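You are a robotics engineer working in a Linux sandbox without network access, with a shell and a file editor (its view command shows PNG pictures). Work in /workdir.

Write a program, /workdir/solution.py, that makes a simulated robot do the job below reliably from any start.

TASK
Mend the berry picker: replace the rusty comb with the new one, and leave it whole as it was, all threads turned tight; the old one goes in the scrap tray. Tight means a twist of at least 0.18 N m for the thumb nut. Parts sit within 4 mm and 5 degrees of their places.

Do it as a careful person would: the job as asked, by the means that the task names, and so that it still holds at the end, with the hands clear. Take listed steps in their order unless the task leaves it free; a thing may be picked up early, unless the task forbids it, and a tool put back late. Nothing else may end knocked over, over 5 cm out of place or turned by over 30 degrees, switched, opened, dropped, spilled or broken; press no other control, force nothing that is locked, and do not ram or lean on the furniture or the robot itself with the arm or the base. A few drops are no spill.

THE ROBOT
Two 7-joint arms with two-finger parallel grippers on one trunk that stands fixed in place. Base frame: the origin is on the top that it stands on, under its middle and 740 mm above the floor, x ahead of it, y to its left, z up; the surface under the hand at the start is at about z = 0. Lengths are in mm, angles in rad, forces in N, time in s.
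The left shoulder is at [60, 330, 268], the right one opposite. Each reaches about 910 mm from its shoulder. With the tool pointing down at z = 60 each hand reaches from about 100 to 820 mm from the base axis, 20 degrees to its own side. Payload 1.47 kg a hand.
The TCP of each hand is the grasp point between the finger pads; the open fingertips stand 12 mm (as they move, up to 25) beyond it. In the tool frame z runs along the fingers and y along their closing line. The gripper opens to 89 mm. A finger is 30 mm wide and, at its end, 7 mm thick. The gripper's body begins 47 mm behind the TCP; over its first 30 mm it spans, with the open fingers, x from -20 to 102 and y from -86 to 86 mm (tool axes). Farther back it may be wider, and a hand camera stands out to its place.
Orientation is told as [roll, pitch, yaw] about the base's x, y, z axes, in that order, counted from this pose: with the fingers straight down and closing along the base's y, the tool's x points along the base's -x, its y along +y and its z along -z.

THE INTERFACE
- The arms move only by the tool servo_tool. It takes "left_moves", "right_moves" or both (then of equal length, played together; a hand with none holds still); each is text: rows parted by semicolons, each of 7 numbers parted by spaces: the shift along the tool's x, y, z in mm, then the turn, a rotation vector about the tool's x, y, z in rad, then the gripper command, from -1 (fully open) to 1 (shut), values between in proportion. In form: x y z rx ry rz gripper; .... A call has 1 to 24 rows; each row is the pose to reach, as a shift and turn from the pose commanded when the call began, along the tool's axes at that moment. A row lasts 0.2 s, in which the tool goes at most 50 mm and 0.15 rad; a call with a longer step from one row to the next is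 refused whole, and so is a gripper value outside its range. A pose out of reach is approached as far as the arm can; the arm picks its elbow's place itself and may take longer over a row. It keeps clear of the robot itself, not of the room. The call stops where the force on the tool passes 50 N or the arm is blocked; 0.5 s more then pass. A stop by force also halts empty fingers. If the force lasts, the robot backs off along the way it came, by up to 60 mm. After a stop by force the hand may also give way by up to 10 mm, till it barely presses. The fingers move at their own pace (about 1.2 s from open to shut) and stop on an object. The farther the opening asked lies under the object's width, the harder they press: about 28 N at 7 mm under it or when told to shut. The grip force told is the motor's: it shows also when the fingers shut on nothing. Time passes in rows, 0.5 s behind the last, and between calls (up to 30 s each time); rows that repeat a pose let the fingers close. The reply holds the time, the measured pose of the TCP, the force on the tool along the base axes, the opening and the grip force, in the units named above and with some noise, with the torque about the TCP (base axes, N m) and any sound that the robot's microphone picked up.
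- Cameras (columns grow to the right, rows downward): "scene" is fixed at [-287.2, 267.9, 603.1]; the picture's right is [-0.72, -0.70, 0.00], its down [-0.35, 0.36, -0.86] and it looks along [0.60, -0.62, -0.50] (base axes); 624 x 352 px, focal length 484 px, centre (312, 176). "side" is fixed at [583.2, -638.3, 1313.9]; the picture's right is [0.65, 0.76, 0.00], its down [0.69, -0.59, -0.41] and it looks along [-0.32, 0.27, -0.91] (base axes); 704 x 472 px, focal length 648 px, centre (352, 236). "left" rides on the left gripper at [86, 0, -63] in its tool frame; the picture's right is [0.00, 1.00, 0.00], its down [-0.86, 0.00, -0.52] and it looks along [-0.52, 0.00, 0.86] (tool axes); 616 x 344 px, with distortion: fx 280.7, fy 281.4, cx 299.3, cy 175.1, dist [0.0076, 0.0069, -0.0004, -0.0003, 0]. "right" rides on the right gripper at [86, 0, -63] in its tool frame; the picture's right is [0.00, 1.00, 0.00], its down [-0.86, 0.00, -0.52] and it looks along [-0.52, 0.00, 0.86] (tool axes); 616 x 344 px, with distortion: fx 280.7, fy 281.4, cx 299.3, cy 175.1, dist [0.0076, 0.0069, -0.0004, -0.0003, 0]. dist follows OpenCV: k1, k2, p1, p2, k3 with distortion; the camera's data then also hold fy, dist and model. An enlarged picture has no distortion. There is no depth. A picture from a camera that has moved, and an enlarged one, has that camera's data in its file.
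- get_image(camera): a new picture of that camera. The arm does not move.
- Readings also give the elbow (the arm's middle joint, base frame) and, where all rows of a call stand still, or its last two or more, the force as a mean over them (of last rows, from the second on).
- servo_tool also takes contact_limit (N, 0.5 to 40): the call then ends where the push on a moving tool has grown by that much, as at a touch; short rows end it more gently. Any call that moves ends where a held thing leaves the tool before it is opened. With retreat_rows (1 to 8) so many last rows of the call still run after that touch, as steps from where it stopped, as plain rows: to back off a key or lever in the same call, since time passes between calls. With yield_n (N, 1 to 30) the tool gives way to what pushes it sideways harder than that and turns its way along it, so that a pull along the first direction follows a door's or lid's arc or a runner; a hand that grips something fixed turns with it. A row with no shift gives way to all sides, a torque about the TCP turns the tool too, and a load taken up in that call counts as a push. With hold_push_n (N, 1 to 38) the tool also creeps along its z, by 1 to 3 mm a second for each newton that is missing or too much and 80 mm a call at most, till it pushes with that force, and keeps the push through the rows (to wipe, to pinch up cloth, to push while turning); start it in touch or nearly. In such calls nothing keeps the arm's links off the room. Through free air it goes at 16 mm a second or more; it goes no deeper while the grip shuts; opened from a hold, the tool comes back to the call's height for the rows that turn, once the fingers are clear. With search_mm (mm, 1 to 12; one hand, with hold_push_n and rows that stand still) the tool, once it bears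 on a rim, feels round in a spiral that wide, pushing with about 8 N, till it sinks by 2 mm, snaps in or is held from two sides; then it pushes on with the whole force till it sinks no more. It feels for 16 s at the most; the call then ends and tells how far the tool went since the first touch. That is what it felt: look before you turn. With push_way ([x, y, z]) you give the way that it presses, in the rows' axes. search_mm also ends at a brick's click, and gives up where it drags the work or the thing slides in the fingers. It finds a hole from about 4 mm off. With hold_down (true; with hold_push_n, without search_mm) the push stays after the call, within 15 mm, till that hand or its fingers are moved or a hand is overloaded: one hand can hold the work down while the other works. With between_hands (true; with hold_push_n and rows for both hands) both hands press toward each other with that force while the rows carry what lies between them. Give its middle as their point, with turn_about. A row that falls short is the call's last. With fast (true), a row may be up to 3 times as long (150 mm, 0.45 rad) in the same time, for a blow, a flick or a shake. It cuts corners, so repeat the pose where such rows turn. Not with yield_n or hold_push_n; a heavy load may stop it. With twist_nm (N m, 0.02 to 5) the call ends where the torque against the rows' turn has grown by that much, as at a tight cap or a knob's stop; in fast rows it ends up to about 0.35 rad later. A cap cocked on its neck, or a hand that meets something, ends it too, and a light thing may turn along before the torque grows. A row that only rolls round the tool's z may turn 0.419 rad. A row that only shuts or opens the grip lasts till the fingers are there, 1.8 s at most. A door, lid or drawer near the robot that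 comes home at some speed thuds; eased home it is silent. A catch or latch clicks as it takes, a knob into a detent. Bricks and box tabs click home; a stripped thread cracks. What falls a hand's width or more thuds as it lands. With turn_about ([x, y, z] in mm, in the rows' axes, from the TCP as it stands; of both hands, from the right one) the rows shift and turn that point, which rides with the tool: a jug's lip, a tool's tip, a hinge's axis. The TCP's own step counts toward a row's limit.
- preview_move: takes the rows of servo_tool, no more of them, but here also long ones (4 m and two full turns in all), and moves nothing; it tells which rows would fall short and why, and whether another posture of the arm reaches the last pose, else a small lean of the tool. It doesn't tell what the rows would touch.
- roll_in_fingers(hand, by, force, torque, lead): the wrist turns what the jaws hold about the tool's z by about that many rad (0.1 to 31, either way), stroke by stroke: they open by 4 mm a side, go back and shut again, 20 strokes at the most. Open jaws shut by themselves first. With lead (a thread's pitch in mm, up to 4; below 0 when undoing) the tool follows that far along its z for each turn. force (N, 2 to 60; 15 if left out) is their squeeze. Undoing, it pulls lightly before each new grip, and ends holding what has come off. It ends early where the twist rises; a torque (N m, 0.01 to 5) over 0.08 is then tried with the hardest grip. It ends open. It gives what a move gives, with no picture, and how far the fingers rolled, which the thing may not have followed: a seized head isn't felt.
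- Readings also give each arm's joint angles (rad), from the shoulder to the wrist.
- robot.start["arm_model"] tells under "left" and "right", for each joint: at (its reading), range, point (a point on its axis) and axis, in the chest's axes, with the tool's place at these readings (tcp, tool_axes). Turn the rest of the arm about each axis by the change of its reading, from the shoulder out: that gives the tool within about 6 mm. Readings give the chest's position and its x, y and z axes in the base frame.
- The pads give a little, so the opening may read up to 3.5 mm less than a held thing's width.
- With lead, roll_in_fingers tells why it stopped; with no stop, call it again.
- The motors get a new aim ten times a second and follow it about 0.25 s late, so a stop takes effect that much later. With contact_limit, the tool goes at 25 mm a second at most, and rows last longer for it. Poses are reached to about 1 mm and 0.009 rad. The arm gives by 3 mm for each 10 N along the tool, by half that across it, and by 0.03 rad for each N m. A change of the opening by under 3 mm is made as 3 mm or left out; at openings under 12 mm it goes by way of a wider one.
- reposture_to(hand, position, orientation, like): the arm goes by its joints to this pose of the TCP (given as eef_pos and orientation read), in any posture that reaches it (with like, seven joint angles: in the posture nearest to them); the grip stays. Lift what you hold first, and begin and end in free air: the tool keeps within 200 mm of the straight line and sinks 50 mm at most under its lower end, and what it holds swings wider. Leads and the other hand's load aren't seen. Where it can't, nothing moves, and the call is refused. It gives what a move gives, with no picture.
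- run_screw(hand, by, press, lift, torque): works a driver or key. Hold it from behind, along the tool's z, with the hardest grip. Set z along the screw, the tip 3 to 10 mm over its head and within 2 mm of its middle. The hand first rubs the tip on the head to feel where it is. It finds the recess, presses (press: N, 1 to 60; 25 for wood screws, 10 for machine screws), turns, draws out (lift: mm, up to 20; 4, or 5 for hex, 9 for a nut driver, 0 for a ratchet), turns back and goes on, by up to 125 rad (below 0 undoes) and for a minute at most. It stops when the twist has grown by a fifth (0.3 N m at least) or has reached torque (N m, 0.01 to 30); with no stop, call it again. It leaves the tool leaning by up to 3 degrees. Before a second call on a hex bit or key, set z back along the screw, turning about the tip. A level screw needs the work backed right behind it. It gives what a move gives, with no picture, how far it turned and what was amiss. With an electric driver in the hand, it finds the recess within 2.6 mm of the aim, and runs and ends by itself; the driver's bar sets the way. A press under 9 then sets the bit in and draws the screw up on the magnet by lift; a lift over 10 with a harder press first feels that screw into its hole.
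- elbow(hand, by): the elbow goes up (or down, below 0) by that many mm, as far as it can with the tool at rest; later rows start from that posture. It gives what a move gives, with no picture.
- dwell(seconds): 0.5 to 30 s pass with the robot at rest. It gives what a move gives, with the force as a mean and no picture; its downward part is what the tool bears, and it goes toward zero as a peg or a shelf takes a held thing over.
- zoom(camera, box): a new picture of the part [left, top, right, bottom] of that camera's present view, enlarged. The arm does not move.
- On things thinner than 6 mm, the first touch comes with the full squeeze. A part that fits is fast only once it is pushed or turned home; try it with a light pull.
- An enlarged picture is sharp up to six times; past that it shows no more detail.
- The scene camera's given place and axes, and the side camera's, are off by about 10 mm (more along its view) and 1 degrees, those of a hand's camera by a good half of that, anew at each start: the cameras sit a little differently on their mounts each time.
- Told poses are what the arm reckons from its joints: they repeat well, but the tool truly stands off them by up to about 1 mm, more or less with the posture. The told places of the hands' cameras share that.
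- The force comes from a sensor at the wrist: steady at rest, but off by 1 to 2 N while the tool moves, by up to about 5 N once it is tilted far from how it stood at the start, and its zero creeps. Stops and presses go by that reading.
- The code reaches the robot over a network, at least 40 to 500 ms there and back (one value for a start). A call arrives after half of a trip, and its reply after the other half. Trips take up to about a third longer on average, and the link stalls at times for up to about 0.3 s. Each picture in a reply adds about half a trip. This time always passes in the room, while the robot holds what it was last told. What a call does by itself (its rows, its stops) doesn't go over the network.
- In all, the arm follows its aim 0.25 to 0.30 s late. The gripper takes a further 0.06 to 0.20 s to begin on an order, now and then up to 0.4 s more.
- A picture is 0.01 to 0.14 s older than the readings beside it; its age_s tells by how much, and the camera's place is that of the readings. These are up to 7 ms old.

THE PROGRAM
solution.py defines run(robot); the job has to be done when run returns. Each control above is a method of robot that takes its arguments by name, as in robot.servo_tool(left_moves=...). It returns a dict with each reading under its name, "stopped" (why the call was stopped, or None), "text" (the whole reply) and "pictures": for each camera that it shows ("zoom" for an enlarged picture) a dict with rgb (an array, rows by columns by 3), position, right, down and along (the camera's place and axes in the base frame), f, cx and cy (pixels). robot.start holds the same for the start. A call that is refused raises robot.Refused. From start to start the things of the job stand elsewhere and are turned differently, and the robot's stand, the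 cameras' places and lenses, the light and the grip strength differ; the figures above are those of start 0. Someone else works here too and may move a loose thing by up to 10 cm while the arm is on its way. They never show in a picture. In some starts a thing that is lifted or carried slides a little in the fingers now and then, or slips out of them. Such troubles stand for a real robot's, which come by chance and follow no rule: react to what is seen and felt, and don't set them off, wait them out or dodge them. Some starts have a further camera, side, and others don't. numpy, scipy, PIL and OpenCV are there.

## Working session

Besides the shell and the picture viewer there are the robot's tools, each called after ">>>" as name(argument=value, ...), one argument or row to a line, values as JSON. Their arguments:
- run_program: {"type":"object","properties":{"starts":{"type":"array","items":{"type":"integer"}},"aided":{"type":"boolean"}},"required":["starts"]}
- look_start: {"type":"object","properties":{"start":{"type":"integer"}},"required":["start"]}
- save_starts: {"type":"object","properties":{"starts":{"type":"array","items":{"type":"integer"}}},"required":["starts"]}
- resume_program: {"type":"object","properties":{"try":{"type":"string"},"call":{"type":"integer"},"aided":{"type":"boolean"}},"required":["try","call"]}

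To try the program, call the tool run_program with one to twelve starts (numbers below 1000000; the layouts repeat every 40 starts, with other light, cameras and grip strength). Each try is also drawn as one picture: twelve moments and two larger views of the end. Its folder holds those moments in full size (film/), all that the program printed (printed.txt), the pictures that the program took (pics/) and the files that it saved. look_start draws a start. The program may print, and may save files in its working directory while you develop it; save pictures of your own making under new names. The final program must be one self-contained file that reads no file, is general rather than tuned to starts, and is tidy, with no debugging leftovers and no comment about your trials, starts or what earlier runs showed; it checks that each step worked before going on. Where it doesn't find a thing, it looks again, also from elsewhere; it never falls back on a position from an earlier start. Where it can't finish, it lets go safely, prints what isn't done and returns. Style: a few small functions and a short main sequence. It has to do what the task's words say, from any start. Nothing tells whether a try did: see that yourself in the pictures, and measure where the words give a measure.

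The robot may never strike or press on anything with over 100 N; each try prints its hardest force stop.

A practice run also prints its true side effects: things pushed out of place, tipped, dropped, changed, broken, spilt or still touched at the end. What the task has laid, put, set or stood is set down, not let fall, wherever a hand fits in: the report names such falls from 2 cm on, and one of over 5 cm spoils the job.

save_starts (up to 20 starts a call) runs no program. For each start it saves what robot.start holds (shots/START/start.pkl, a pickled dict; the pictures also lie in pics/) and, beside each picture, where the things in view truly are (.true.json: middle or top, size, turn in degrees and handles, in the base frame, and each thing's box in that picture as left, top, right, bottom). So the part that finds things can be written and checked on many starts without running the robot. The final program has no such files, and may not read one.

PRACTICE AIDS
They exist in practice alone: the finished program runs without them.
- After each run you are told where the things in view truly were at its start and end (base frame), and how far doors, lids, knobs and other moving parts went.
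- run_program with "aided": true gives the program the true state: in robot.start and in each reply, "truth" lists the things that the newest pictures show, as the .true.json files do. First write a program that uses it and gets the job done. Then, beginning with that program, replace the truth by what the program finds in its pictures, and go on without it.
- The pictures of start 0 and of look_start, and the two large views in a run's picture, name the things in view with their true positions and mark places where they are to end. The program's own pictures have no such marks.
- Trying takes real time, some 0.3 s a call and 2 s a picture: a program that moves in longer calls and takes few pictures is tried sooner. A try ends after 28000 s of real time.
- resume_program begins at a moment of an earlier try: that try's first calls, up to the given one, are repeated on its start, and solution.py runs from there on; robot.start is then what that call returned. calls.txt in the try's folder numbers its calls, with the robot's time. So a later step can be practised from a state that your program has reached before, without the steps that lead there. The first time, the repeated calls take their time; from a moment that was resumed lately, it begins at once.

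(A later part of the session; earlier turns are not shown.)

```bash
cd /workdir && cat src/c_arm.py
```

```text
# ---------------------------------------------------------------- moving

class Arm:
    """One arm with its hand and camera; pos and rot are the pose that it was last told."""

    def __init__(self, robot, hand):
        self.robot, self.hand, self.side = robot, hand, 1 if hand == "left" else -1
        self.shoulder = np.array(robot.start["arm_model"][hand]["point"][0][:2])
        self.reply, self.grip, self.fix, self.ready = robot.start, -1.0, np.zeros(6), False
        self.held, self.offset, self.turn = None, None, None  # a part, its place in the tool's axes, the tool's yaw from its own
        self.askew = False
        self.pos, self.rot = self.measured()
        self.first = (self.pos, self.rot, robot.start["pictures"][hand])

    def read(self, name):
        return np.array(self.reply[f"{self.hand}_{name}"], float)

    def measured(self):
        return self.read("eef_pos"), Rotation.from_euler("xyz", self.read("orientation")) * DOWN

    @property
    def yaw(self):
        return (self.rot * DOWN).as_euler("xyz")[2]

    def rest(self):
        self.reply = self.robot.dwell(seconds=0.5)

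    def take_stock(self):
        """Comes to rest and counts on from the measured pose."""
        self.rest()
        self.pos, self.rot = self.measured()

    def polar(self, pos, yaw):
        """Reach, bearing and height from the shoulder, and the wrist's turn, whose stop is at 0."""
        dx, dy = pos[:2] - self.shoulder
        return np.array([np.hypot(dx, dy), np.arctan2(dy, dx), pos[2], (yaw - np.arctan2(dy, dx)) % TURN])

    def path(self, pos, yaw, pitch=0.0, roll=0.0, step=45):
        """Poses that lead to the goal by way of the lane and round the arm's base, and keep the wrist off its stop."""
        start, goal = self.polar(self.pos, self.yaw), self.polar(np.array(pos), yaw)
        points = np.linspace(self.pos, pos, 100)
        ramps = np.max([end[0] - 2 * np.maximum(abs(points[:, 1] - end[1]) - 20, 0) for end in points[[0, -1]]], 0)
        points[:, 0] = np.minimum(points[:, 0], np.maximum(ramps, LANE))
        reach, bearing, z, _ = np.array([self.polar(point, 0) for point in points]).T
        xy = self.shoulder + (np.maximum(reach, min(230, start[0], goal[0])) * heading(bearing)).T
        turns = np.linspace([start[3], *(self.rot * DOWN).as_euler("xyz")[1::-1]], [goal[3], pitch, roll], 100)
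        track = np.c_[xy, z, bearing + turns[:, 0], turns[:, 1:]]
        rows = np.r_[0, np.cumsum(np.linalg.norm(np.diff(track, axis=0) / np.repeat([step, 0.14], 3), axis=1))]
        marks = np.linspace(0, rows[-1], int(rows[-1]) + 2)[1:]
        return [(row[:3], attitude(*row[3:])) for row in np.array([np.interp(marks, rows, column) for column in track.T]).T]

    def moves(self, poses, grips=None):
        back = self.rot.inv()
        rows = [[*back.apply(pos - self.pos), *(back * rot).as_rotvec(), grip]
                for (pos, rot), grip in zip(poses, grips or itertools.repeat(self.grip))]
        return {self.hand + "_moves": "; ".join(" ".join(f"{value:.4f}" for value in row) for row in rows)}

    def run(self, poses, grips=None, **options):
        """Goes through the poses; tells whether it got to the last one."""
        for i in range(0, len(poses), 24):
            self.reply = self.robot.servo_tool(**self.moves(poses[i:i + 24], grips), **options)
            self.pos, self.rot = poses[i:i + 24][-1]
            pos, rot = self.measured()
            if self.reply["stopped"] or np.linalg.norm(pos - self.pos) > 7 or (rot * self.rot.inv()).magnitude() > 0.05:
                log('  stop', self.hand, brief(self))  #D
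                self.take_stock()
                return False
        return True

    def go(self, pos, yaw, pitch=0.0, roll=0.0):
        if not self.run(self.path(pos, yaw, pitch, roll, 30 if self.held else 45)):
            raise Trouble(f"the {self.hand} hand did not get to {np.round(pos)}")

    def go_exactly(self, pos, *angles):
        for _ in range(3):
            self.go(pos, *angles)
            self.take_stock()
            log('  exact', (self.pos - pos).round(2), (self.rot * attitude(*angles).inv()).as_rotvec().round(3))  #D
            if np.linalg.norm((self.pos - pos)[:2]) < 0.45 and (self.rot * attitude(*angles).inv()).magnitude() < 0.007:
                return

    def line(self, pos, step):
        count = int(np.linalg.norm(pos - self.pos) / step) + 1
        return [(point, self.rot) for point in np.linspace(self.pos, pos, count + 1)[1:]]

    def to_height(self, z):
        if not self.run(self.line(np.r_[self.pos[:2], z], 30)):
            raise Trouble(f"the {self.hand} hand did not get to a height of {z:.0f}")

    def feel_to(self, z, step, force=3.0):
        """Moves up or down until something resists; tells whether the way was free."""
        free = abs(z - self.pos[2]) < 0.1 or self.run(self.line(np.r_[self.pos[:2], z], step), contact_limit=force)
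        log('  feel', round(z, 1), free, brief(self))  #D
        return free

    def jaws(self, opening):
        self.grip = max(-1.0, 1 - opening / 44.4)
        self.run([(self.pos, self.rot)] * 2)

    def holding(self):
        return self.held is not None and self.grip > 0 and -3 < self.read("width") - self.held.width < 7

    def load(self):
        """The pose and level of the held part."""
        x, y, level = self.pos + self.rot.apply(self.offset)
        return np.array([x, y, self.yaw - self.turn]), level

    @property
    def travel(self):
        """The level at which the held part is carried."""
        return self.held.travel + SAG * self.askew

    def reaches(self, pos, yaw):
        """Whether the hand can get to this pose from above."""
        if not 0.25 < self.polar(pos, yaw)[3] < TURN - 0.25:
            return False
        poses = self.path([*pos[:2], CLEAR], yaw)[::-4][::-1] + [(pos, attitude(yaw))]
        text = self.robot.preview_move(**self.moves(poses))["text"]  #D
        if "fall short" in text: log('  preview', np.round(pos), round(yaw, 2), len(poses), text.replace('\n', ' | ')[:400])  #D
        return "fall short" not in text  #D
        return "fall short" not in self.robot.preview_move(**self.moves(poses))["text"]

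    def swing(self, pos, yaw, joints):
        self.reply = self.robot.reposture_to(hand=self.hand, position=pos, orientation=[0, 0, yaw], like=joints)
        self.pos, self.rot = self.measured()

    def park(self):
        """Swings out to the side, with the bulge of the shoulder turned away from the table."""
        self.to_height(420)
        self.run(self.line(np.array([350, 600 * self.side, 420]), 45))
        self.swing([315, 837 * self.side, 420], -1.07 * self.side, [1.55, -0.35, -2.6, 1.3, 0, 1.5, 1.0])
        self.ready = False

    def get_ready(self):
        """Takes a posture with the elbow up and the wrist in the middle of its range."""
        self.to_height(420)
        self.swing([350, 200 * self.side, 400], np.pi, [0.4, -0.5, 0, 2.0, 0, 1.5, 0.4])
        self.ready = True

    def look(self):
        self.take_stock()
        return View(self.robot.get_image(camera=self.hand)["pictures"][self.hand], self.fix)

    def look_out(self, x, y, z=380):
        """A wide view of the table, with the camera over this point if it can get there."""
        self.run(self.line(np.r_[self.pos[:2], max(self.pos[2], z - 80)], 30))
        self.grip = self.grip if self.held else -1.0
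        self.run(self.path([x - 63, y, z], np.pi, 0.3))
        return self.look()

    def look_at(self, points, window):
        """An enlarged view of each point."""
        self.take_stock()
        first_pos, first_rot, first_picture = self.first
        views = []
        for point in points:
            corners = point + (window + 6) * np.array([[1, 1, 0], [1, -1, 0], [-1, 1, 0], [-1, -1, 0]])
            pixels = View(first_picture, self.fix).pixels((first_rot * self.rot.inv()).apply(corners - self.pos) + first_pos)
            size = np.array(first_picture["rgb"].shape[1::-1])
            box = np.r_[np.clip(pixels.min(0), 0, size - 20), np.clip(pixels.max(0), 20, size)]
            views.append(View(self.robot.zoom(camera=self.hand, box=[int(v) for v in box])["pictures"]["zoom"], self.fix))
            keep(views[-1], point)  #D
        return views
```

```bash
cd /workdir && cat src/d_job.py; cat src/z_debug.py; cat build.sh; cat dev/flip.py
```

```text
# ---------------------------------------------------------------- finding

def lookouts(arm, part):
    """Wide views of the table, beginning near where the part was last seen."""
    near = -150 * arm.side if part.pose is None else part.pose[1]
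    for x in (390, 320):
        for y in sorted(arm.side * np.arange(-150, 601, 150), key=lambda y: abs(y - near)):
            yield arm.look_out(x, y)


def look_over(arm, part, pose):
    """A close view that has the part in its middle if it lies at this pose."""
    x, y, _ = shifted(pose, part.middle)
    return arm.look_out(x + 40, y, 290)


def is_twin(part, pose):
    """Whether what was taken for one nut is the other."""
    others = [seat_pose(nut) if nut.mounted else nut.pose for nut in NUTS if part in NUTS and nut is not part]
    return any(np.linalg.norm((pose - other)[:2]) < 22 for other in others)


def likenesses(view, part, levels, yaw=0.0):
    """The best few poses and levels at which a view shows something like the part; low ones near this yaw first."""
    keep(view, np.zeros(3))  #D
    found = [(score, pose, level) for level in levels
             for score, pose in likely_poses(view, replace(part, level=level)) if not is_twin(part, pose)]
    found.sort(key=lambda guess: guess[2] / 2000 + abs(wrap(guess[1][2] - yaw)) / 50 - guess[0])
    log('  lookout', part.name, [(round(float(s), 2), p.round(2).tolist(), l) for s, p, l in found[:4]])  #D
    return [(pose, level) for score, pose, level in found[:4] if score > max(part.likeness, found[0][0] - 0.08)]


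def guesses(arm, part):
    """Poses and levels to try: where the part was last seen, then round about, then all over the table."""
    last_seen, tried = part.pose, []
    if last_seen is not None:
        yield last_seen, part.level
        view = look_over(arm, part, last_seen)
        for levels in (LEVELS[:1], LEVELS[1:]):
            yield from likenesses(view, part, levels, last_seen[2])
    for view in lookouts(arm, part):
        for pose, level in likenesses(view, part, LEVELS[:1]):
            if sum(np.linalg.norm(pose - earlier) < 20 for earlier in tried) < 2:
                tried.append(pose)
                yield pose, level


def make_out(arm, part):
    """Finds a part near where it fell by its colours alone, from right above; tells whether it is there."""
    for _ in range(2):
        found = likenesses(look_over(arm, part, part.pose), part, LEVELS, part.pose[2])
        near = [(pose, level) for pose, level in found if np.linalg.norm((pose - part.pose)[:2]) < 130]
        if not near:
            return False
        part.pose, part.level = near[0]
    return True


def sight(arm, part, window):
    """Measures the part's pose from where the hand is; gives the camera's place and the holes, or None."""
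    expected = part.rim_points()
    views = arm.look_at(expected, window)
    holes = holes_in(views, part, expected, window, least=0.35 if part.mounted else 0.45)
    if holes is None:
        return None
    part.pose = pose_between(holes, part.pose[2])
    return views[0].eye, holes


def close_in(arm, part, turn):
    """Comes down over a part in two looks, which also tell how high it lies; tells whether it is there."""
    sightings, grip = [], part.level + part.grip[1]
    for z, window in ((max(CLEAR, grip + 110), 14), (grip + 50, 9)):
        arm.go([*grip_point(part, part.pose, 0)[:2], max(z, CLEAR + part.level / 2)], part.pose[2] + turn)
        sightings.append(arm.feel_to(z, 5, 5) and sight(arm, part, window))
        if not sightings[-1]:
            arm.to_height(max(arm.pos[2], CLEAR))
            return False
    rise = rise_of(sightings)
    log('  rise', part.name, part.level, rise)  #D
    if abs(rise) > 2.5:
        part.pose, part.level = pose_between(raised(*sightings[-1], rise), part.pose[2]), max(part.level + rise, 0)
    return True


def calibrate(arm, mark):
    """Looks at a pair of holes or studs from all sides, which shows how the camera truly sits."""
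    pair, shots = mark.rim_points(), []
    for turn, z, back in ((2, 250, 0), (2, 180, 30), (1, 215, -10), (1, 280, 10), (0, 260, 60), (0, 175, 30)):
        yaw = mark.pose[2] + arm.side * turn * TURN / 4
        arm.run(arm.path([*(mark.pose[:2] + back * heading(yaw)), z], yaw))
        shots.append([view.picture for view in arm.look_at(pair, 26)])
    fix = max((arm.fix + [0, 0, depth, 0, 0, 0] for depth in (0, 10, -10, 20, -20, 30, -30)),
              key=lambda fix: len(sightings_in(shots, fix, mark, pair, 26, least=0.45)))
    for window in (26, 3):
        sightings = sightings_in(shots, fix, mark, pair, window)
        if len(sightings) < 4:
            return False
        fix, pair = camera_fix(sightings, np.c_[pair[:, :2], [mark.top] * 2])
    arm.fix, STUDS.pose = fix, pose_between(pair, 0)
    mark.pose = STUDS.pose
    return True


def sight_studs(arm, turn):
    """Measures the studs anew, as the sole has play in its frame."""
    yaw = STUDS.pose[2] + turn
    for back, z, window in ((20, CLEAR, 5), (0, CLEAR + 30, 8), (50, CLEAR, 12)):
        arm.go([*(STUDS.pose[:2] + back * heading(yaw)), z], yaw)
        if sight(arm, STUDS, window):
            return
    raise Trouble("the studs are not to be seen")


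def seat_pose(part):
    return shifted(STUDS.pose, 0, part.aside)


def on_studs(arm, part):
    """Whether the part is seen in line with its place on the picker."""
    seat = seat_pose(part)
    view = look_over(arm, part, seat)
    keep(view, np.r_[seat[:2], part.seat])  #D
    log('  on studs', part.name, [(round(float(s), 2), (p - seat).round(2).tolist()) for s, p in likely_poses(view, replace(part, level=part.seat))[:4]])  #D
    return any(score > 0.78 and np.linalg.norm(part.rim_points(pose) - part.rim_points(seat), axis=1).max() < 11
               for score, pose in likely_poses(view, replace(part, level=part.seat)))


def find_tray(arm):
    for view in lookouts(arm, TRAY):
        keep(view, np.zeros(3))  #D
        log('  lookout tray', [(round(float(s), 2), p.round(2).tolist()) for s, p in likely_poses(view, TRAY)[:1]])  #D
        pose = best_pose([view], TRAY)
        if pose is not None:
            TRAY.pose = pose
            return
    raise Trouble("the scrap tray is not to be found")


class Table:
    """A map of the free table."""

    def __init__(self, views):
        free = np.max([view.plan(colours(view)["table"], GRID, 0) for view in views], 0) > 0.5
        free = ndimage.binary_opening(ndimage.median_filter(free, 3), iterations=3) & (GRID[..., 0] > 85)
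        self.room = ndimage.distance_transform_edt(np.pad(free, 1))[1:-1, 1:-1] * CELL
        self.taken = []

    def room_at(self, point):
        i, j = np.clip((point - GRID[0, 0]) / CELL, 0, np.array(GRID.shape[:2]) - 1).astype(int)
        return min([self.room[i, j]] + [max(np.linalg.norm(point - spot) - radius, 0) for spot, radius in self.taken])

    def reserve(self, arm, part):
        """A pose for the part on free table, in easy reach and near the picker."""
        reach = np.linalg.norm(GRID - arm.shoulder, axis=2)
        spare = np.min([self.room - part.room, reach - 260, 640 - reach]
                       + [np.linalg.norm(GRID - spot, axis=2) - radius - part.radius for spot, radius in self.taken], 0)
        merit = 100 * np.minimum(spare, 6) - np.linalg.norm(GRID - STUDS.pose[:2], axis=2)
        best = np.unravel_index(np.argmax(merit), merit.shape)
        if spare[best] < -15:
            raise Trouble(f"there is no room for the {part.name}")
        self.taken.append((GRID[best], part.radius))
        yaw = STUDS.pose[2] + arm.polar(np.r_[GRID[best], 0], 0)[1] - arm.polar(STUDS.pose, 0)[1]
        log('  spot', part.name, GRID[best], round(yaw, 2), spare[best].round())  #D
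        return np.r_[GRID[best] - part.middle * heading(yaw), yaw]


# ---------------------------------------------------------------- taking

def grip_point(part, pose, level):
    return np.r_[pose[:2] + part.grip[0] * heading(pose[2]), level + part.grip[1]]


def way_to_hold(arm, table, part):
    """The turn and skew of the best grip in reach, or None. Jaws that come askew turn the part as they shut."""
    pos = grip_point(part, part.pose, part.level)
    turns = [STUDS.pose[2] + nut_turn(arm) - part.pose[2]] if part in NUTS and part.level > 40 else part.turns

    def cost(way):
        yaw = part.pose[2] + sum(way)
        camera, *sides = (table.room_at(shifted(np.r_[pos[:2], yaw], *to)[:2]) for to in ((-125, 0), (0, 65), (0, -65)))
        room = min(camera, 40) + 2 * min(*sides, 15)
        return 300 * abs(way[1]) - room + 5 * abs(arm.polar(pos, yaw)[3] - np.pi) + 100 * part.missed.count(way)

    for turn, skew in sorted(itertools.product(turns, (0, 0.25, -0.25, 0.5, -0.5, 0.75, -0.75)), key=cost)[:14]:
        if arm.reaches(pos, part.pose[2] + turn + skew):
            log('  way', part.name, round(turn, 2), skew)  #D
            return turn, skew
    return None


def grasp(arm, part, turn, skew=0.0):
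    """Comes down round the part and shuts the jaws on it."""
    pos, yaw = grip_point(part, part.pose, part.level), part.pose[2] + turn + skew
    arm.jaws(part.width + (8 if part.mounted and part in NUTS else 15) + 65 * abs(skew))
    arm.go([*pos[:2], arm.pos[2]], yaw)
    arm.go_exactly(pos + [0, 0, 35], yaw)
    arm.feel_to(pos[2] - 14 * part.perched, 3)
    if arm.pos[2] > pos[2] + (3 if part.mounted else 9):
        part.missed += ((turn, skew),)
        raise Trouble(f"something is in the way at the {part.name}")
    arm.jaws(0)
    log('  grasp', part.name, brief(arm))  #D
    arm.held, arm.turn, arm.askew = part, turn, False
    arm.offset = attitude(turn).inv().apply([-part.grip[0], 0, part.level - arm.pos[2]])
    if not arm.holding():
        raise Trouble(f"the jaws did not shut squarely on the {part.name}")


def check_hold(arm):
    """Measures, by its holes, how the part now sits in the fingers; if they are not found, it hangs askew."""
    part = arm.held
    arm.take_stock()
    part.pose, part.level = arm.load()
    expected = part.rim_points()
    views = arm.look_at(expected, 12)
    holes = holes_in(views, part, expected, 12, least=0.42)
    if not arm.holding():
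        raise Trouble(f"the {part.name} has slipped out")
    arm.askew = holes is None and not any(score > 0.35 and np.linalg.norm(centre - point) < 2.5
                                          for view, point in zip(views, expected)
                                          for score, centre in rim_centres(view, point, part.rims, 3))
    if arm.askew: log('  ASKEW', part.name)  #D
    if holes is not None:
        holes = raised(views[0].eye, holes, rise_of([(views[0].eye, holes)]))
        log('  in hand', part.name, arm.rot.inv().apply(holes - expected).round(2).tolist(), brief(arm))  #D
        arm.offset = arm.rot.inv().apply(holes.mean(0) - arm.pos) + [0, 0, part.top]
        arm.turn = wrap(arm.yaw - pose_between(holes, part.pose[2])[2])


def lift(arm):
    """Raises the held part to its travelling height."""
    arm.to_height(max(arm.travel + arm.offset[2], arm.pos[2]))
    arm.held.mounted = False
    check_hold(arm)
    if arm.travel + arm.offset[2] > arm.pos[2] + 2:
        arm.to_height(arm.travel + arm.offset[2])


def touch(arm, part, way):
    """Feels with shut fingers how high a part lies that rests on something."""
    arm.jaws(0)
    arm.go([*grip_point(part, part.pose, 0)[:2], CLEAR + 25], part.pose[2] + sum(way))
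    arm.feel_to(part.crown + 20, 3, 2.5)
    part.level = max(arm.pos[2] - 25 - part.crown, 0)
    log('  touch', part.name, round(part.level, 1))  #D
    arm.to_height(arm.pos[2] + 25)
    return way


def home_in(arm, table, part):
    """Finds a loose part, on the table or on top of something, and hovers over it; gives the way to hold it."""
    last_seen = part.pose
    for part.pose, part.level in guesses(arm, part):
        way = way_to_hold(arm, table, part)
        if way:
            arm.jaws(part.width + 20 + 55 * abs(way[1]))
            if close_in(arm, part, sum(way)) and not is_twin(part, part.pose):
                return touch(arm, part, way) if part.perched else way
    part.pose = last_seen
    way = last_seen is not None and make_out(arm, part) and way_to_hold(arm, table, part)
    if not way:
        raise (Trouble if part.mounted else OutOfReach)(f"the {part.name} is not within the {arm.hand} hand's reach")
    return touch(arm, part, way)


def pick_up(arm, table, part):
    grasp(arm, part, *home_in(arm, table, part))
    if part.perched:
        draw_off(arm)
    else:
        lift(arm)


def draw_off(arm):
    """Draws the held part up along the studs; if it sticks, it is left on them."""
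    part = arm.held
    top = STUDS.top + 2 - part.hollow + arm.offset[2]
    if not any(arm.pos[2] > top or arm.feel_to(top, 4, 6) for _ in range(2)):
        lower(arm, part.seat)
        release(arm, seat_pose(part), part.seat)
        raise Trouble(f"the {part.name} did not come off the studs")
    lift(arm)


def turn_at_studs(arm, table, part):
    """The yaw of the tool, counted from the picker's, with which the part will be held there."""
    if part in NUTS:
        return nut_turn(arm)
    return (part.pose is not None and way_to_hold(arm, table, part) or part.turns)[0]


def lift_off(arm, table, part):
    part.pose, part.level = STUDS.pose, part.seat
    turn = turn_at_studs(arm, table, part)
    sight_studs(arm, turn)
    part.pose = STUDS.pose
    grasp(arm, part, turn)
    draw_off(arm)


# ---------------------------------------------------------------- putting

def tool_pose(arm, pose, level, *tilts):
    """The TCP and the angles that bring the held part to a pose, with its underside at that level."""
    angles = pose[2] + arm.turn, *tilts
    return np.r_[pose[:2], level] - attitude(*angles).apply(arm.offset), *angles


def lower(arm, level):
    """Lowers the held part until it bears, firmly enough to right a tilt; tells how far over this level that is."""
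    z = level + arm.offset[2]
    if arm.holding() and (arm.pos[2] < z + 12 or arm.feel_to(z + 10, 4, 8)):
        arm.feel_to(z - 6, 1.2, 8)
    if not arm.holding():
        raise Trouble(f"the {arm.held.name} has slipped out")
    return arm.measured()[0][2] - z


def release(arm, pose, level):
    part, arm.held = arm.held, None
    part.pose, part.level = pose, level
    arm.jaws(part.width + 9)
    arm.to_height(max(arm.pos[2], CLEAR))


def set_down(arm, pose, level, within):
    """Sets the held part down at a pose, unless it meets something on the way; tells whether it did."""
    arm.go(*tool_pose(arm, pose, arm.travel))
    check_hold(arm)
    if lower(arm, level) > within + SAG * arm.askew:
        lift(arm)
        return False
    release(arm, pose, level)
    return True


def set_aside(arm, table):
    part = arm.held
    while part.spot is None or not set_down(arm, part.spot, 0.0, 12):
        part.spot = table.reserve(arm, part)


def place_in_tray(yaw):
    """The pose of a comb that lies in the tray at this yaw."""
< truncated lines 348-462 >
...s[2], 1.5)
        arm.jaws(opening)
        log('  tip', brief(arm))  #D
        arm.to_height(pos[2] + 30)
    arm.go([*pos[:2], CLEAR], lane[2])
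    nut.pose = shifted(lane, -12)


def comes_free(arm):
    """Pulls lightly at the nut; the hand stays up if it came along."""
    arm.jaws(0)
    arm.rest()
    z, before = arm.pos[2], arm.read("force")[2]
    arm.to_height(z + 2.5)
    arm.rest()
    log('  pull', before, brief(arm))  #D
    if before - arm.read("force")[2] < 2.5 and arm.feel_to(z + 12, 2):
        return True
    arm.to_height(z)
    return False


def unscrew(arm, nut):
    take_hold(arm, nut, 1)
    for _ in range(16):
        if not spin(arm, nut, 1):
            break
        if nut.level > nut.seat + THREAD + 0.4 and comes_free(arm):
            arm.held = nut
            return lift(arm)
    raise Trouble("the nut does not come off")


def tighten(arm, nut):
    """Runs a nut down till it bears, then turns it with a twist well over the one asked for."""
    take_hold(arm, nut, -1)
    if all(spin(arm, nut, -1, twist_nm=0.12) for _ in range(15)) or nut.level > nut.seat + 2:
        raise Trouble("the nut did not come down on the handle")
    nut.level, firm = nut.seat, 0
    for _ in range(TRIES):
        arm.jaws(nut.width + 8)
        arm.go(grip_point(nut, nut.pose, nut.seat), nut.pose[2] + nut_turn(arm) + 0.4)
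        arm.reply = arm.robot.roll_in_fingers(hand=arm.hand, by=0.8, force=30, torque=0.4, lead=LEAD)
        log('  roll', brief(arm))  #D
        firm += "rose to the torque" in arm.reply["text"]
        arm.take_stock()
        if firm == 2:
            arm.grip = 1 - arm.read("width") / 44.4
            return arm.to_height(CLEAR)
    raise Trouble("the nut did not get tight")


# ---------------------------------------------------------------- the whole picker

def hemmed_in(arms):
    """Whether the tines end so near an arm's base that a comb cannot be lifted past it."""
    tips = STUDS.rim_points()[:, :2] - 100 * heading(STUDS.pose[2])
    return any(np.linalg.norm(tips - arm.shoulder, axis=1).min() < 110 for arm in arms)


def slide_into_frame(arm, pose):
    """Dips a corner of the sole into the frame, slides it up to both walls and lays it flat; tells whether it went in."""
    arm.go(*tool_pose(arm, shifted(pose, 16, -5), PICKER.travel, NOD, LEAN))
    for way, nod in (((0, 14), NOD), ((-30, 0), 0.0)):
        lower(arm, 3)
        arm.to_height(arm.pos[2] + 3)
        arm.run(arm.line(arm.pos + shifted(pose, *way) - pose, 1.5), contact_limit=3.5)
        log('  slide', arm.load(), brief(arm))  #D
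        arm.run(arm.path(*tool_pose(arm, arm.load()[0], arm.load()[1] - 3, nod)))
    return lower(arm, 0) < 6 and (arm.load()[0] - pose)[:2] @ heading(pose[2]) < 5


def turn_round(arm, table, picker):
    """Lifts the picker out of its frame by the handle and puts it back the other way round."""
    turn, _ = home_in(arm, table, picker)
    start, level = picker.pose, picker.level
    if picker.spot is None:
        picker.spot = shifted(start, 2 * picker.middle) + [0, 0, TURN / 2]
    grasp(arm, picker, turn)
    arm.to_height(arm.pos[2] + 4)
    check_hold(arm)
    for back, rise in ((0, 9), (18, 9), (18, picker.travel)):
        arm.go(*tool_pose(arm, shifted(start, back), level + rise, NOD))
    seated = slide_into_frame(arm, picker.spot)
    release(arm, arm.load()[0], 0.0)
    home_in(arm, table, picker)
    log('  turned', seated, picker.pose, picker.spot, picker.level)  #D
    if not seated or picker.level or np.linalg.norm(picker.rim_points() - picker.rim_points(picker.spot), axis=1).max() > 6:
        raise Trouble("the picker does not sit in its frame")
    STUDS.pose, picker.spot = picker.pose, None


# ---------------------------------------------------------------- the job

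def take_off(arm, table, part):
    """Takes a part off the picker, or from where it fell."""
    if not part.mounted:
        pick_up(arm, table, part)
    elif part in NUTS:
        unscrew(arm, part)
    else:
        lift_off(arm, table, part)


def remove(arm, table, part):
    if not arm.held:
        take_off(arm, table, part)
    set_aside(arm, table)


def scrap(arm, table, part):
    if part.mounted:
        find_tray(arm)
    elif not arm.held and make_out(arm, part) and in_tray(part) and not way_to_hold(arm, table, part):
        return  # it has slipped into the tray, at a place where the hand cannot get at it
    if not arm.held:
        take_off(arm, table, part)
    lay_in_tray(arm)


def fit(arm, table, part):
    """Fetches a part and puts it in its place on the picker."""
    if not (part.mounted or arm.held):
        sight_studs(arm, turn_at_studs(arm, table, part))
        pick_up(arm, table, part)
        part.spot = part.pose if part.spot is None else part.spot
    if arm.held:
        mount(arm, table)
    if part in NUTS:
        tighten(arm, part)


def recover(arm, table, part):
    """Sees what has become of a part after a mishap."""
    if arm.holding() and not part.mounted:
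        return
    if arm.holding():
        lower(arm, 0)
    if arm.held:
        part.pose, part.level, arm.held = arm.load()[0], 0.0, None
    arm.jaws(max(arm.read("width"), part.width + 9))
    arm.to_height(max(arm.pos[2], CLEAR + 30))
    if part is PICKER:
        return
    was_mounted, part.mounted = part.mounted, on_studs(arm, part)
    if part.mounted and part not in NUTS:
        part.pose = seat_pose(part)
        touch(arm, part, [turn_at_studs(arm, table, part)])
        part.mounted = part.level < part.seat + 5
    elif part.mounted and not (was_mounted and part.level):
        part.level = part.seat + THREAD


def persist(step, arm, other, table, part):
    """Repeats a step until it works or keeps failing in the same way; what one arm cannot get at is left to the other."""
    troubles = []
    while True:
        try:
            call_up(arm, other)
            if not (arm.fix.any() or calibrate(arm, STUDS)):
                raise Trouble(f"the {arm.hand} hand's camera does not find the studs")
            if troubles:
                recover(arm, table, part)
            return step(arm, table, part)
        except Trouble as trouble:
            log('  TROUBLE', trouble, brief(arm))  #D
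            troubles.append(str(trouble))
            if len(troubles) == TRIES or troubles.count(str(trouble)) == 4:
                raise
            if isinstance(trouble, OutOfReach):
                arm, other, part.spot = other, arm, None


def call_up(arm, other):
    """Parks the other arm and readies this one."""
    if not arm.ready:
        other.park()
        arm.get_ready()


def find_picker(arms):
    """Finds the picker; gives the arms, first the one that has it at the easier distance."""
    scout, other = sorted(arms, key=lambda arm: abs(arm.pos[1]))
    call_up(scout, other)
    for PICKER.pose, _ in guesses(scout, PICKER):
        arm, other = sorted(arms, key=lambda arm: abs(arm.polar(PICKER.pose, 0)[0] - 480))
        call_up(arm, other)
        if calibrate(arm, PICKER):
            return arm, other
        call_up(*sorted(arms, key=lambda arm: arm is not scout))
    raise Trouble("the picker is not to be found")


def survey(arm):
    """Notes where the new comb and the tray lie, and keeps room free for the parts that come off."""
    views = [arm.look_out(390, arm.side * y) for y in (-150, 50, 250)]
    table = Table(views)
    NEW_COMB.pose, TRAY.pose = best_pose(views, NEW_COMB), best_pose(views, TRAY)
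    log('  survey', NEW_COMB.pose, TRAY.pose)  #D
    for part in (HOOD, HANDLE, *NUTS):
        part.spot = table.reserve(arm, part)
    return table


def arms_for(step, arm, other):
    """The working arm and the idle one: they change places for a tray that is too far or too near for the first."""
    if step is scrap and (TRAY.pose is None or not 205 < arm.polar(TRAY.pose, 0)[0] < 700):
        return other, arm
    return arm, other


def let_go(arm):
    """Sets down what the hand holds right where it is, and lifts the hand clear."""
    if arm.holding():
        arm.feel_to(arm.offset[2] - 4, 2)
    arm.held = None
    arm.jaws(arm.read("width") + 9)
    arm.feel_to(max(arm.pos[2], 300), 5, 10)


def run(robot):
    arms = [Arm(robot, "left"), Arm(robot, "right")]
    steps = [(remove, part) for part in (*NUTS, HANDLE, HOOD)] + [(scrap, OLD_COMB)]
    steps += [(fit, part) for part in (NEW_COMB, HOOD, HANDLE, *NUTS)]
    try:
        arm, other = find_picker(arms)
        table = survey(arm)
        if hemmed_in(arms):
            steps = [(turn_round, PICKER), *steps, (turn_round, PICKER)]
        while steps:
            step, part = steps[0]
            persist(step, *arms_for(step, arm, other), table, part)
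            steps.pop(0)
        print("The picker is mended.")
    except (Trouble, robot.Refused) as trouble:
        print(f"Stopped: {trouble}. Not done:", ", ".join(f"{step.__name__} ({part.name})" for step, part in steps))
    for arm in arms:
        let_go(arm)


# ---- debugging aids (not in the final program)
import pickle as _pickle
np.set_printoptions(suppress=True, linewidth=220, precision=2)
_LOG = open('log.txt', 'w'); _S = {'n': 0, 'calls': 0, 't': 0, 'truth': None, 'step': 0}
def log(*a):
    print('%4d %6.1f' % (_S['calls'], _S['t']), *a, file=_LOG, flush=True)
_RESUME = None   # (state file, step number)
_STOP = None
_CAP = 1400
def _parts(): return dict(new=NEW_COMB, old=OLD_COMB, n0=NUTS[0], n1=NUTS[1], handle=HANDLE, hood=HOOD, tray=TRAY, studs=STUDS, picker=PICKER)
_find_picker, _survey, _hemmed_in, _arm_for, _persist = find_picker, survey, hemmed_in, arms_for, persist
def find_picker(arms):
    if not _RESUME:
        _S['arms'] = _find_picker(arms); return _S['arms']
    d = _pickle.load(open(_RESUME[0], 'rb')); out = []
    for hand, fix, grip, first, shoulder, ready in d['arms']:
        a = arms[hand == 'right']
        a.fix, a.grip, a.first, a.shoulder, a.ready = fix, grip, (first[0], Rotation.from_quat(first[1]), first[2]), shoulder, ready; a.take_stock(); out.append(a)
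    table = Table.__new__(Table); table.__dict__.update(d['table'])
    for n, p in _parts().items(): p.__dict__.update(d['parts'][n])
    _S.update(arms=out, table=table, hemmed=d['hemmed'])
    return out
def survey(arm):
    if not _RESUME: _S['table'] = _survey(arm)
    return _S['table']
def hemmed_in(arms):
    if not _RESUME: _S['hemmed'] = _hemmed_in(arms)
    return _S['hemmed']
def arms_for(step, arm, other):
    k = _S['step'] = _S['step'] + 1
    if _RESUME and k < _RESUME[1]: return None, None
    if _STOP and k > _STOP: raise SystemError('stop')
    log('==', k, step.__name__)
    arms = [(a.hand, a.fix, a.grip, (a.first[0], a.first[1].as_quat(), a.first[2]), a.shoulder, a.ready) for a in (arm, other)]
    _pickle.dump(dict(arms=arms, table=_S['table'].__dict__, calls=_S['calls'], hemmed=_S['hemmed'],
                      parts={n: {f: getattr(p, f) for f in ('pose', 'level', 'spot', 'mounted', 'missed')} for n, p in _parts().items()}), open('state%02d.pkl' % k, 'wb'))
    return _arm_for(step, arm, other)
def persist(step, arm, other, table, part):
    if arm: _persist(step, arm, other, table, part)
def dbg_breakaway(arm):
    for nut in NUTS:
        nut.level = nut.seat
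        take_hold(arm, nut, 1); arm.jaws(36); arm.rest(); t0 = arm.read('ft_torque')[2]; out = []; arm.jaws(0)
        for k in range(14):
            arm.run([(arm.pos, Rotation.from_euler('z', 0.03) * arm.rot)] * 3); out.append(float(round(arm.read('ft_torque')[2] - t0, 2)))
        log('  BREAK', out)
        arm.jaws(36); arm.to_height(CLEAR)
def brief(arm):
    r, h = arm.reply, arm.hand
    ex = [l for l in r['text'].split('\n') if not l.startswith(('left_', 'right_', 'chest', 'time_s')) and 'joints allow' not in l]
    return f"{r[h+'_eef_pos']} {r[h+'_orientation']} F{r[h+'_force']} T{r[h+'_ft_torque']} w{r[h+'_width']} g{r[h+'_finger_force']} " + ' | '.join(ex)
def keep(view, point):
    _S['n'] += 1
    _pickle.dump(dict(pic=view.picture, eye=view.eye, axes=view.axes, point=point, call=_S['calls']), open('z%04d.pkl' % _S['calls'], 'wb'))
class _Spy:
    def __init__(self, robot): 
        self.robot, self.start, self.Refused = robot, dict(robot.start), robot.Refused
        if _RESUME: self.start['pictures'] = dict(left=None, right=None); _S['calls'] = _pickle.load(open(_RESUME[0], 'rb'))['calls']
    def __getattr__(self, name):
        def call(**kw):
            _S['calls'] += 1
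            if _S['calls'] > _CAP: raise SystemError('cap')
            r = getattr(self.robot, name)(**kw)
            _S['t'] = r.get('time_s', _S['t'])
            if r.get('truth'):
                for t in r['truth']:
                    if 'centre' in t:
                        k = (t['name'], tuple(t['centre']), t['yaw'], t['tilt'])
                        if k not in _S.setdefault('seen', set()): _S['seen'].add(k); log('     TRUE', *k)
            if 'sound' in r.get('text', '') or 'thud' in r.get('text', '') or 'heard' in r.get('text', ''): log('     SOUND', [l for l in r['text'].split('\n') if 'sound' in l or 'heard' in l])
            return r
        return call
_run = run
def _after(): pass
def run(robot):
    import traceback
    try:
        _run(_Spy(robot)); _after()
    except Exception:
        log(traceback.format_exc()); print(traceback.format_exc()[-200:])
    log('== end')
#!/bin/bash
# ./build.sh dev|final
cd /workdir
if [ "$1" = final ]; then cat src/a_head.py src/b_see.py src/c_arm.py src/d_job.py | grep -v '#D$' > solution.py
else cat src/a_head.py src/b_see.py src/c_arm.py src/d_job.py src/z_debug.py $2 > solution.py; fi
python3 -m py_compile solution.py && wc -l solution.py

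_jaws = Arm.jaws
def _jaws1(self, opening):
    _jaws(self, opening)
    if abs((self.rot * DOWN).as_euler('xyz')[1]) > 0.45:
        self.robot.get_image(camera=self.hand)
        log('   joints', self.reply[self.hand + '_joint angles'], self.reply[self.hand + '_elbow'])
        if opening == 0: self.robot.get_image(camera='side')
Arm.jaws = _jaws1
class _Done(Exception): pass
def _setup(robot):
    saved = _pickle.load(open('/workdir/shots/204/start.pkl', 'rb'))
    robot.start = saved
    left, right = Arm(robot, 'left'), Arm(robot, 'right')
    for a in (left, right): a.take_stock()
    right.ready = True
    STUDS.pose = np.array([311, 249.5, np.pi])
    log('cal', calibrate(right, STUDS), STUDS.pose)
    table = Table([right.look_out(390, right.side * y) for y in (-150, 50, 250)])
    for nut, pose in zip(NUTS, ([435., -414, 0], [280., 100, 0])):
        nut.pose, nut.level, nut.mounted = np.array(pose), 0.0, False
        nut.spot = np.array([435., -414, 0]) if nut is NUTS[0] else np.array([432., -309, 0])
    return left, right, table
def _run(robot):
    global tighten
    left, right, table = _setup(robot)
    def tighten(arm, nut): log('  (tighten)')
    _persist(fit, right, left, table, NUTS[1])
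    right.look_out(350, 200)
```

```bash
cd /workdir && sed -n 340,470p src/d_job.py
```

```text
def set_aside(arm, table):
    part = arm.held
    while part.spot is None or not set_down(arm, part.spot, 0.0, 12):
        part.spot = table.reserve(arm, part)


def place_in_tray(yaw):
    """The pose of a comb that lies in the tray at this yaw."""
    return np.r_[TRAY.pose[:2] + 36 * heading(yaw), yaw]


def in_tray(comb):
    return not comb.perched and np.linalg.norm(comb.pose - place_in_tray(comb.pose[2])) < 20


def lay_in_tray(arm):
    comb = arm.held
    for yaw in sorted(TRAY.pose[2] + np.arange(4) * TURN / 4, key=lambda yaw: abs(wrap(yaw + arm.turn - arm.yaw))):
        if arm.reaches(*tool_pose(arm, place_in_tray(yaw), TRAY.top)[:2]):
            set_down(arm, place_in_tray(yaw), TRAY.top, 8)
            break
    find_tray(arm)
    if arm.held or not in_tray(comb):
        raise Trouble(f"the {comb.name} is not in the tray")


def carry_over(arm, pose):
    """Brings the held part over the studs; tells whether it still sits true in the fingers."""
    goal, yaw = tool_pose(arm, pose, arm.travel)
    if arm.held is NEW_COMB:  # its tines swing round in the lane, clear of the robot and the studs
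        over = np.array([LANE, np.clip(arm.pos[1], goal[1] - 220, goal[1] + 220), arm.pos[2]])
        for wrist in (arm.polar(arm.pos, arm.yaw)[3], arm.polar(goal, yaw)[3]):
            arm.go(over, wrist + arm.polar(over, 0)[1])
    arm.go(goal, yaw)
    check_hold(arm)
    return not arm.askew


def thread_on(arm, pose):
    """Lowers the held part's holes over the studs' tips; tells whether they went in."""
    tips = STUDS.top - arm.held.hollow
    arm.go(*tool_pose(arm, pose, tips + 9))
    arm.go_exactly(*tool_pose(arm, pose, tips + 3))
    arm.feel_to(tips - 5.5 + arm.offset[2], 1.0, 2.5)
    if arm.holding() and arm.load()[1] > tips - 4:
        arm.run([(arm.pos, arm.rot)] * 2, hold_push_n=6, search_mm=4)
        log('  search', brief(arm))  #D
        arm.take_stock()
    return arm.holding() and arm.load()[1] < tips - 4


def mount(arm, table):
    """Puts the held part on the studs. A nut comes to rest on the first turn of the thread."""
    part, pose = arm.held, seat_pose(arm.held)
    level = part.seat + THREAD * (part in NUTS)
    if part in NUTS:
        arm.turn = nut_turn(arm)
    over = lower(arm, level) if not arm.askew and carry_over(arm, pose) and thread_on(arm, pose) else np.inf
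    log('  over', over)  #D
    if part in NUTS and over < -THREAD / 2:
        draw_off(arm)
        turn_over(arm)
        raise Trouble("the nut was upside down, so the thread did not take it")
    if over > 6:
        draw_off(arm)
        set_aside(arm, table)
        raise Trouble(f"the {part.name} did not go onto the studs")
    part.mounted = True
    release(arm, pose, level)


# ---------------------------------------------------------------- the nuts

def nut_turn(arm):
    """The tool's yaw, counted from the picker's, at which the fingers pass beside the handle."""
    return min((TURN / 4, -TURN / 4), key=lambda turn: abs(arm.polar(STUDS.pose, STUDS.pose[2] + turn)[3] - np.pi))


def take_hold(arm, nut, way):
    """Takes a nut on its stud, with the wrist at the start of a stroke that way (1 is up)."""
    nut.pose = seat_pose(nut)
    arm.jaws(nut.width + 8)
    if not close_in(arm, nut, nut_turn(arm)):
        raise Trouble("the nut is not on its stud")
    grasp(arm, nut, nut_turn(arm) - way * STROKE / 2)
    arm.held = None


def spin(arm, nut, way, **options):
    """Three strokes that turn the nut up (1) or down (-1); tells whether nothing stopped them."""
    pos, rot, poses = arm.pos, arm.rot, []
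    for _ in range(3):
        nut.level = np.clip(nut.level + way * LEAD * STROKE / TURN, nut.seat - 0.5, nut.seat + THREAD + 0.5)
        end = np.r_[pos[:2], nut.level + nut.grip[1]]
        turned = [Rotation.from_euler("z", way * (STROKE - 0.002) * k / 3) * rot for k in range(4)]
        poses += list(zip(np.linspace(pos, end, 4), turned)) + [(end, r) for r in turned[::-1]]
        pos = end
    arm.grip = 1 - (nut.width + 8) / 44.4
    free = arm.run(poses, ([1.0] * 4 + [arm.grip] * 4) * 3, **options)
    log('  spin', free, brief(arm))  #D
    return free


def free_lane(arm):
    """A pose from which the table is free toward the arm's own side, so that the hand can lean far over."""
    table = Table([arm.look_out(390, arm.side * y) for y in (100, 300, 500)])
    reach = np.linalg.norm(GRID - arm.shoulder, axis=2)
    room = [np.roll(table.room, -arm.side * cells, axis=1) for cells in range(-30, 71, 10)]
    merit = np.min([*room, reach - 250, 640 - reach], 0)
    log('  lane', GRID[np.unravel_index(np.argmax(merit), merit.shape)], merit.max())  #D
    return np.r_[GRID[np.unravel_index(np.argmax(merit), merit.shape)], arm.side * TURN / 4]


def turn_over(arm):
    """Sets the held nut down and tips it over twice: it is taken with the hand leaning one way, and let go leaning the other."""
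    nut, lane = arm.held, free_lane(arm)
    if not (set_down(arm, lane - [0, 0, arm.turn], 0.0, 12) and close_in(arm, nut, arm.turn)):
        raise Trouble("the nut could not be set down to turn it over")
    arm.jaws(nut.width + 20)
    for pitch, height, opening in ((TURN / 6, 1.5, 0), (-TURN / 12, 13, nut.width + 20)) * 2:
        pos = np.r_[nut.pose[:2] + heading(lane[2]), height] - attitude(lane[2], pitch).apply(FINGER_CORNER)
        arm.go_exactly(pos + [0, 0, 30], lane[2], pitch)
        arm.feel_to(pos[2], 1.5)
        arm.jaws(opening)
        log('  tip', brief(arm))  #D
        arm.to_height(pos[2] + 30)
    arm.go([*pos[:2], CLEAR], lane[2])
    nut.pose = shifted(lane, -12)


def comes_free(arm):
```

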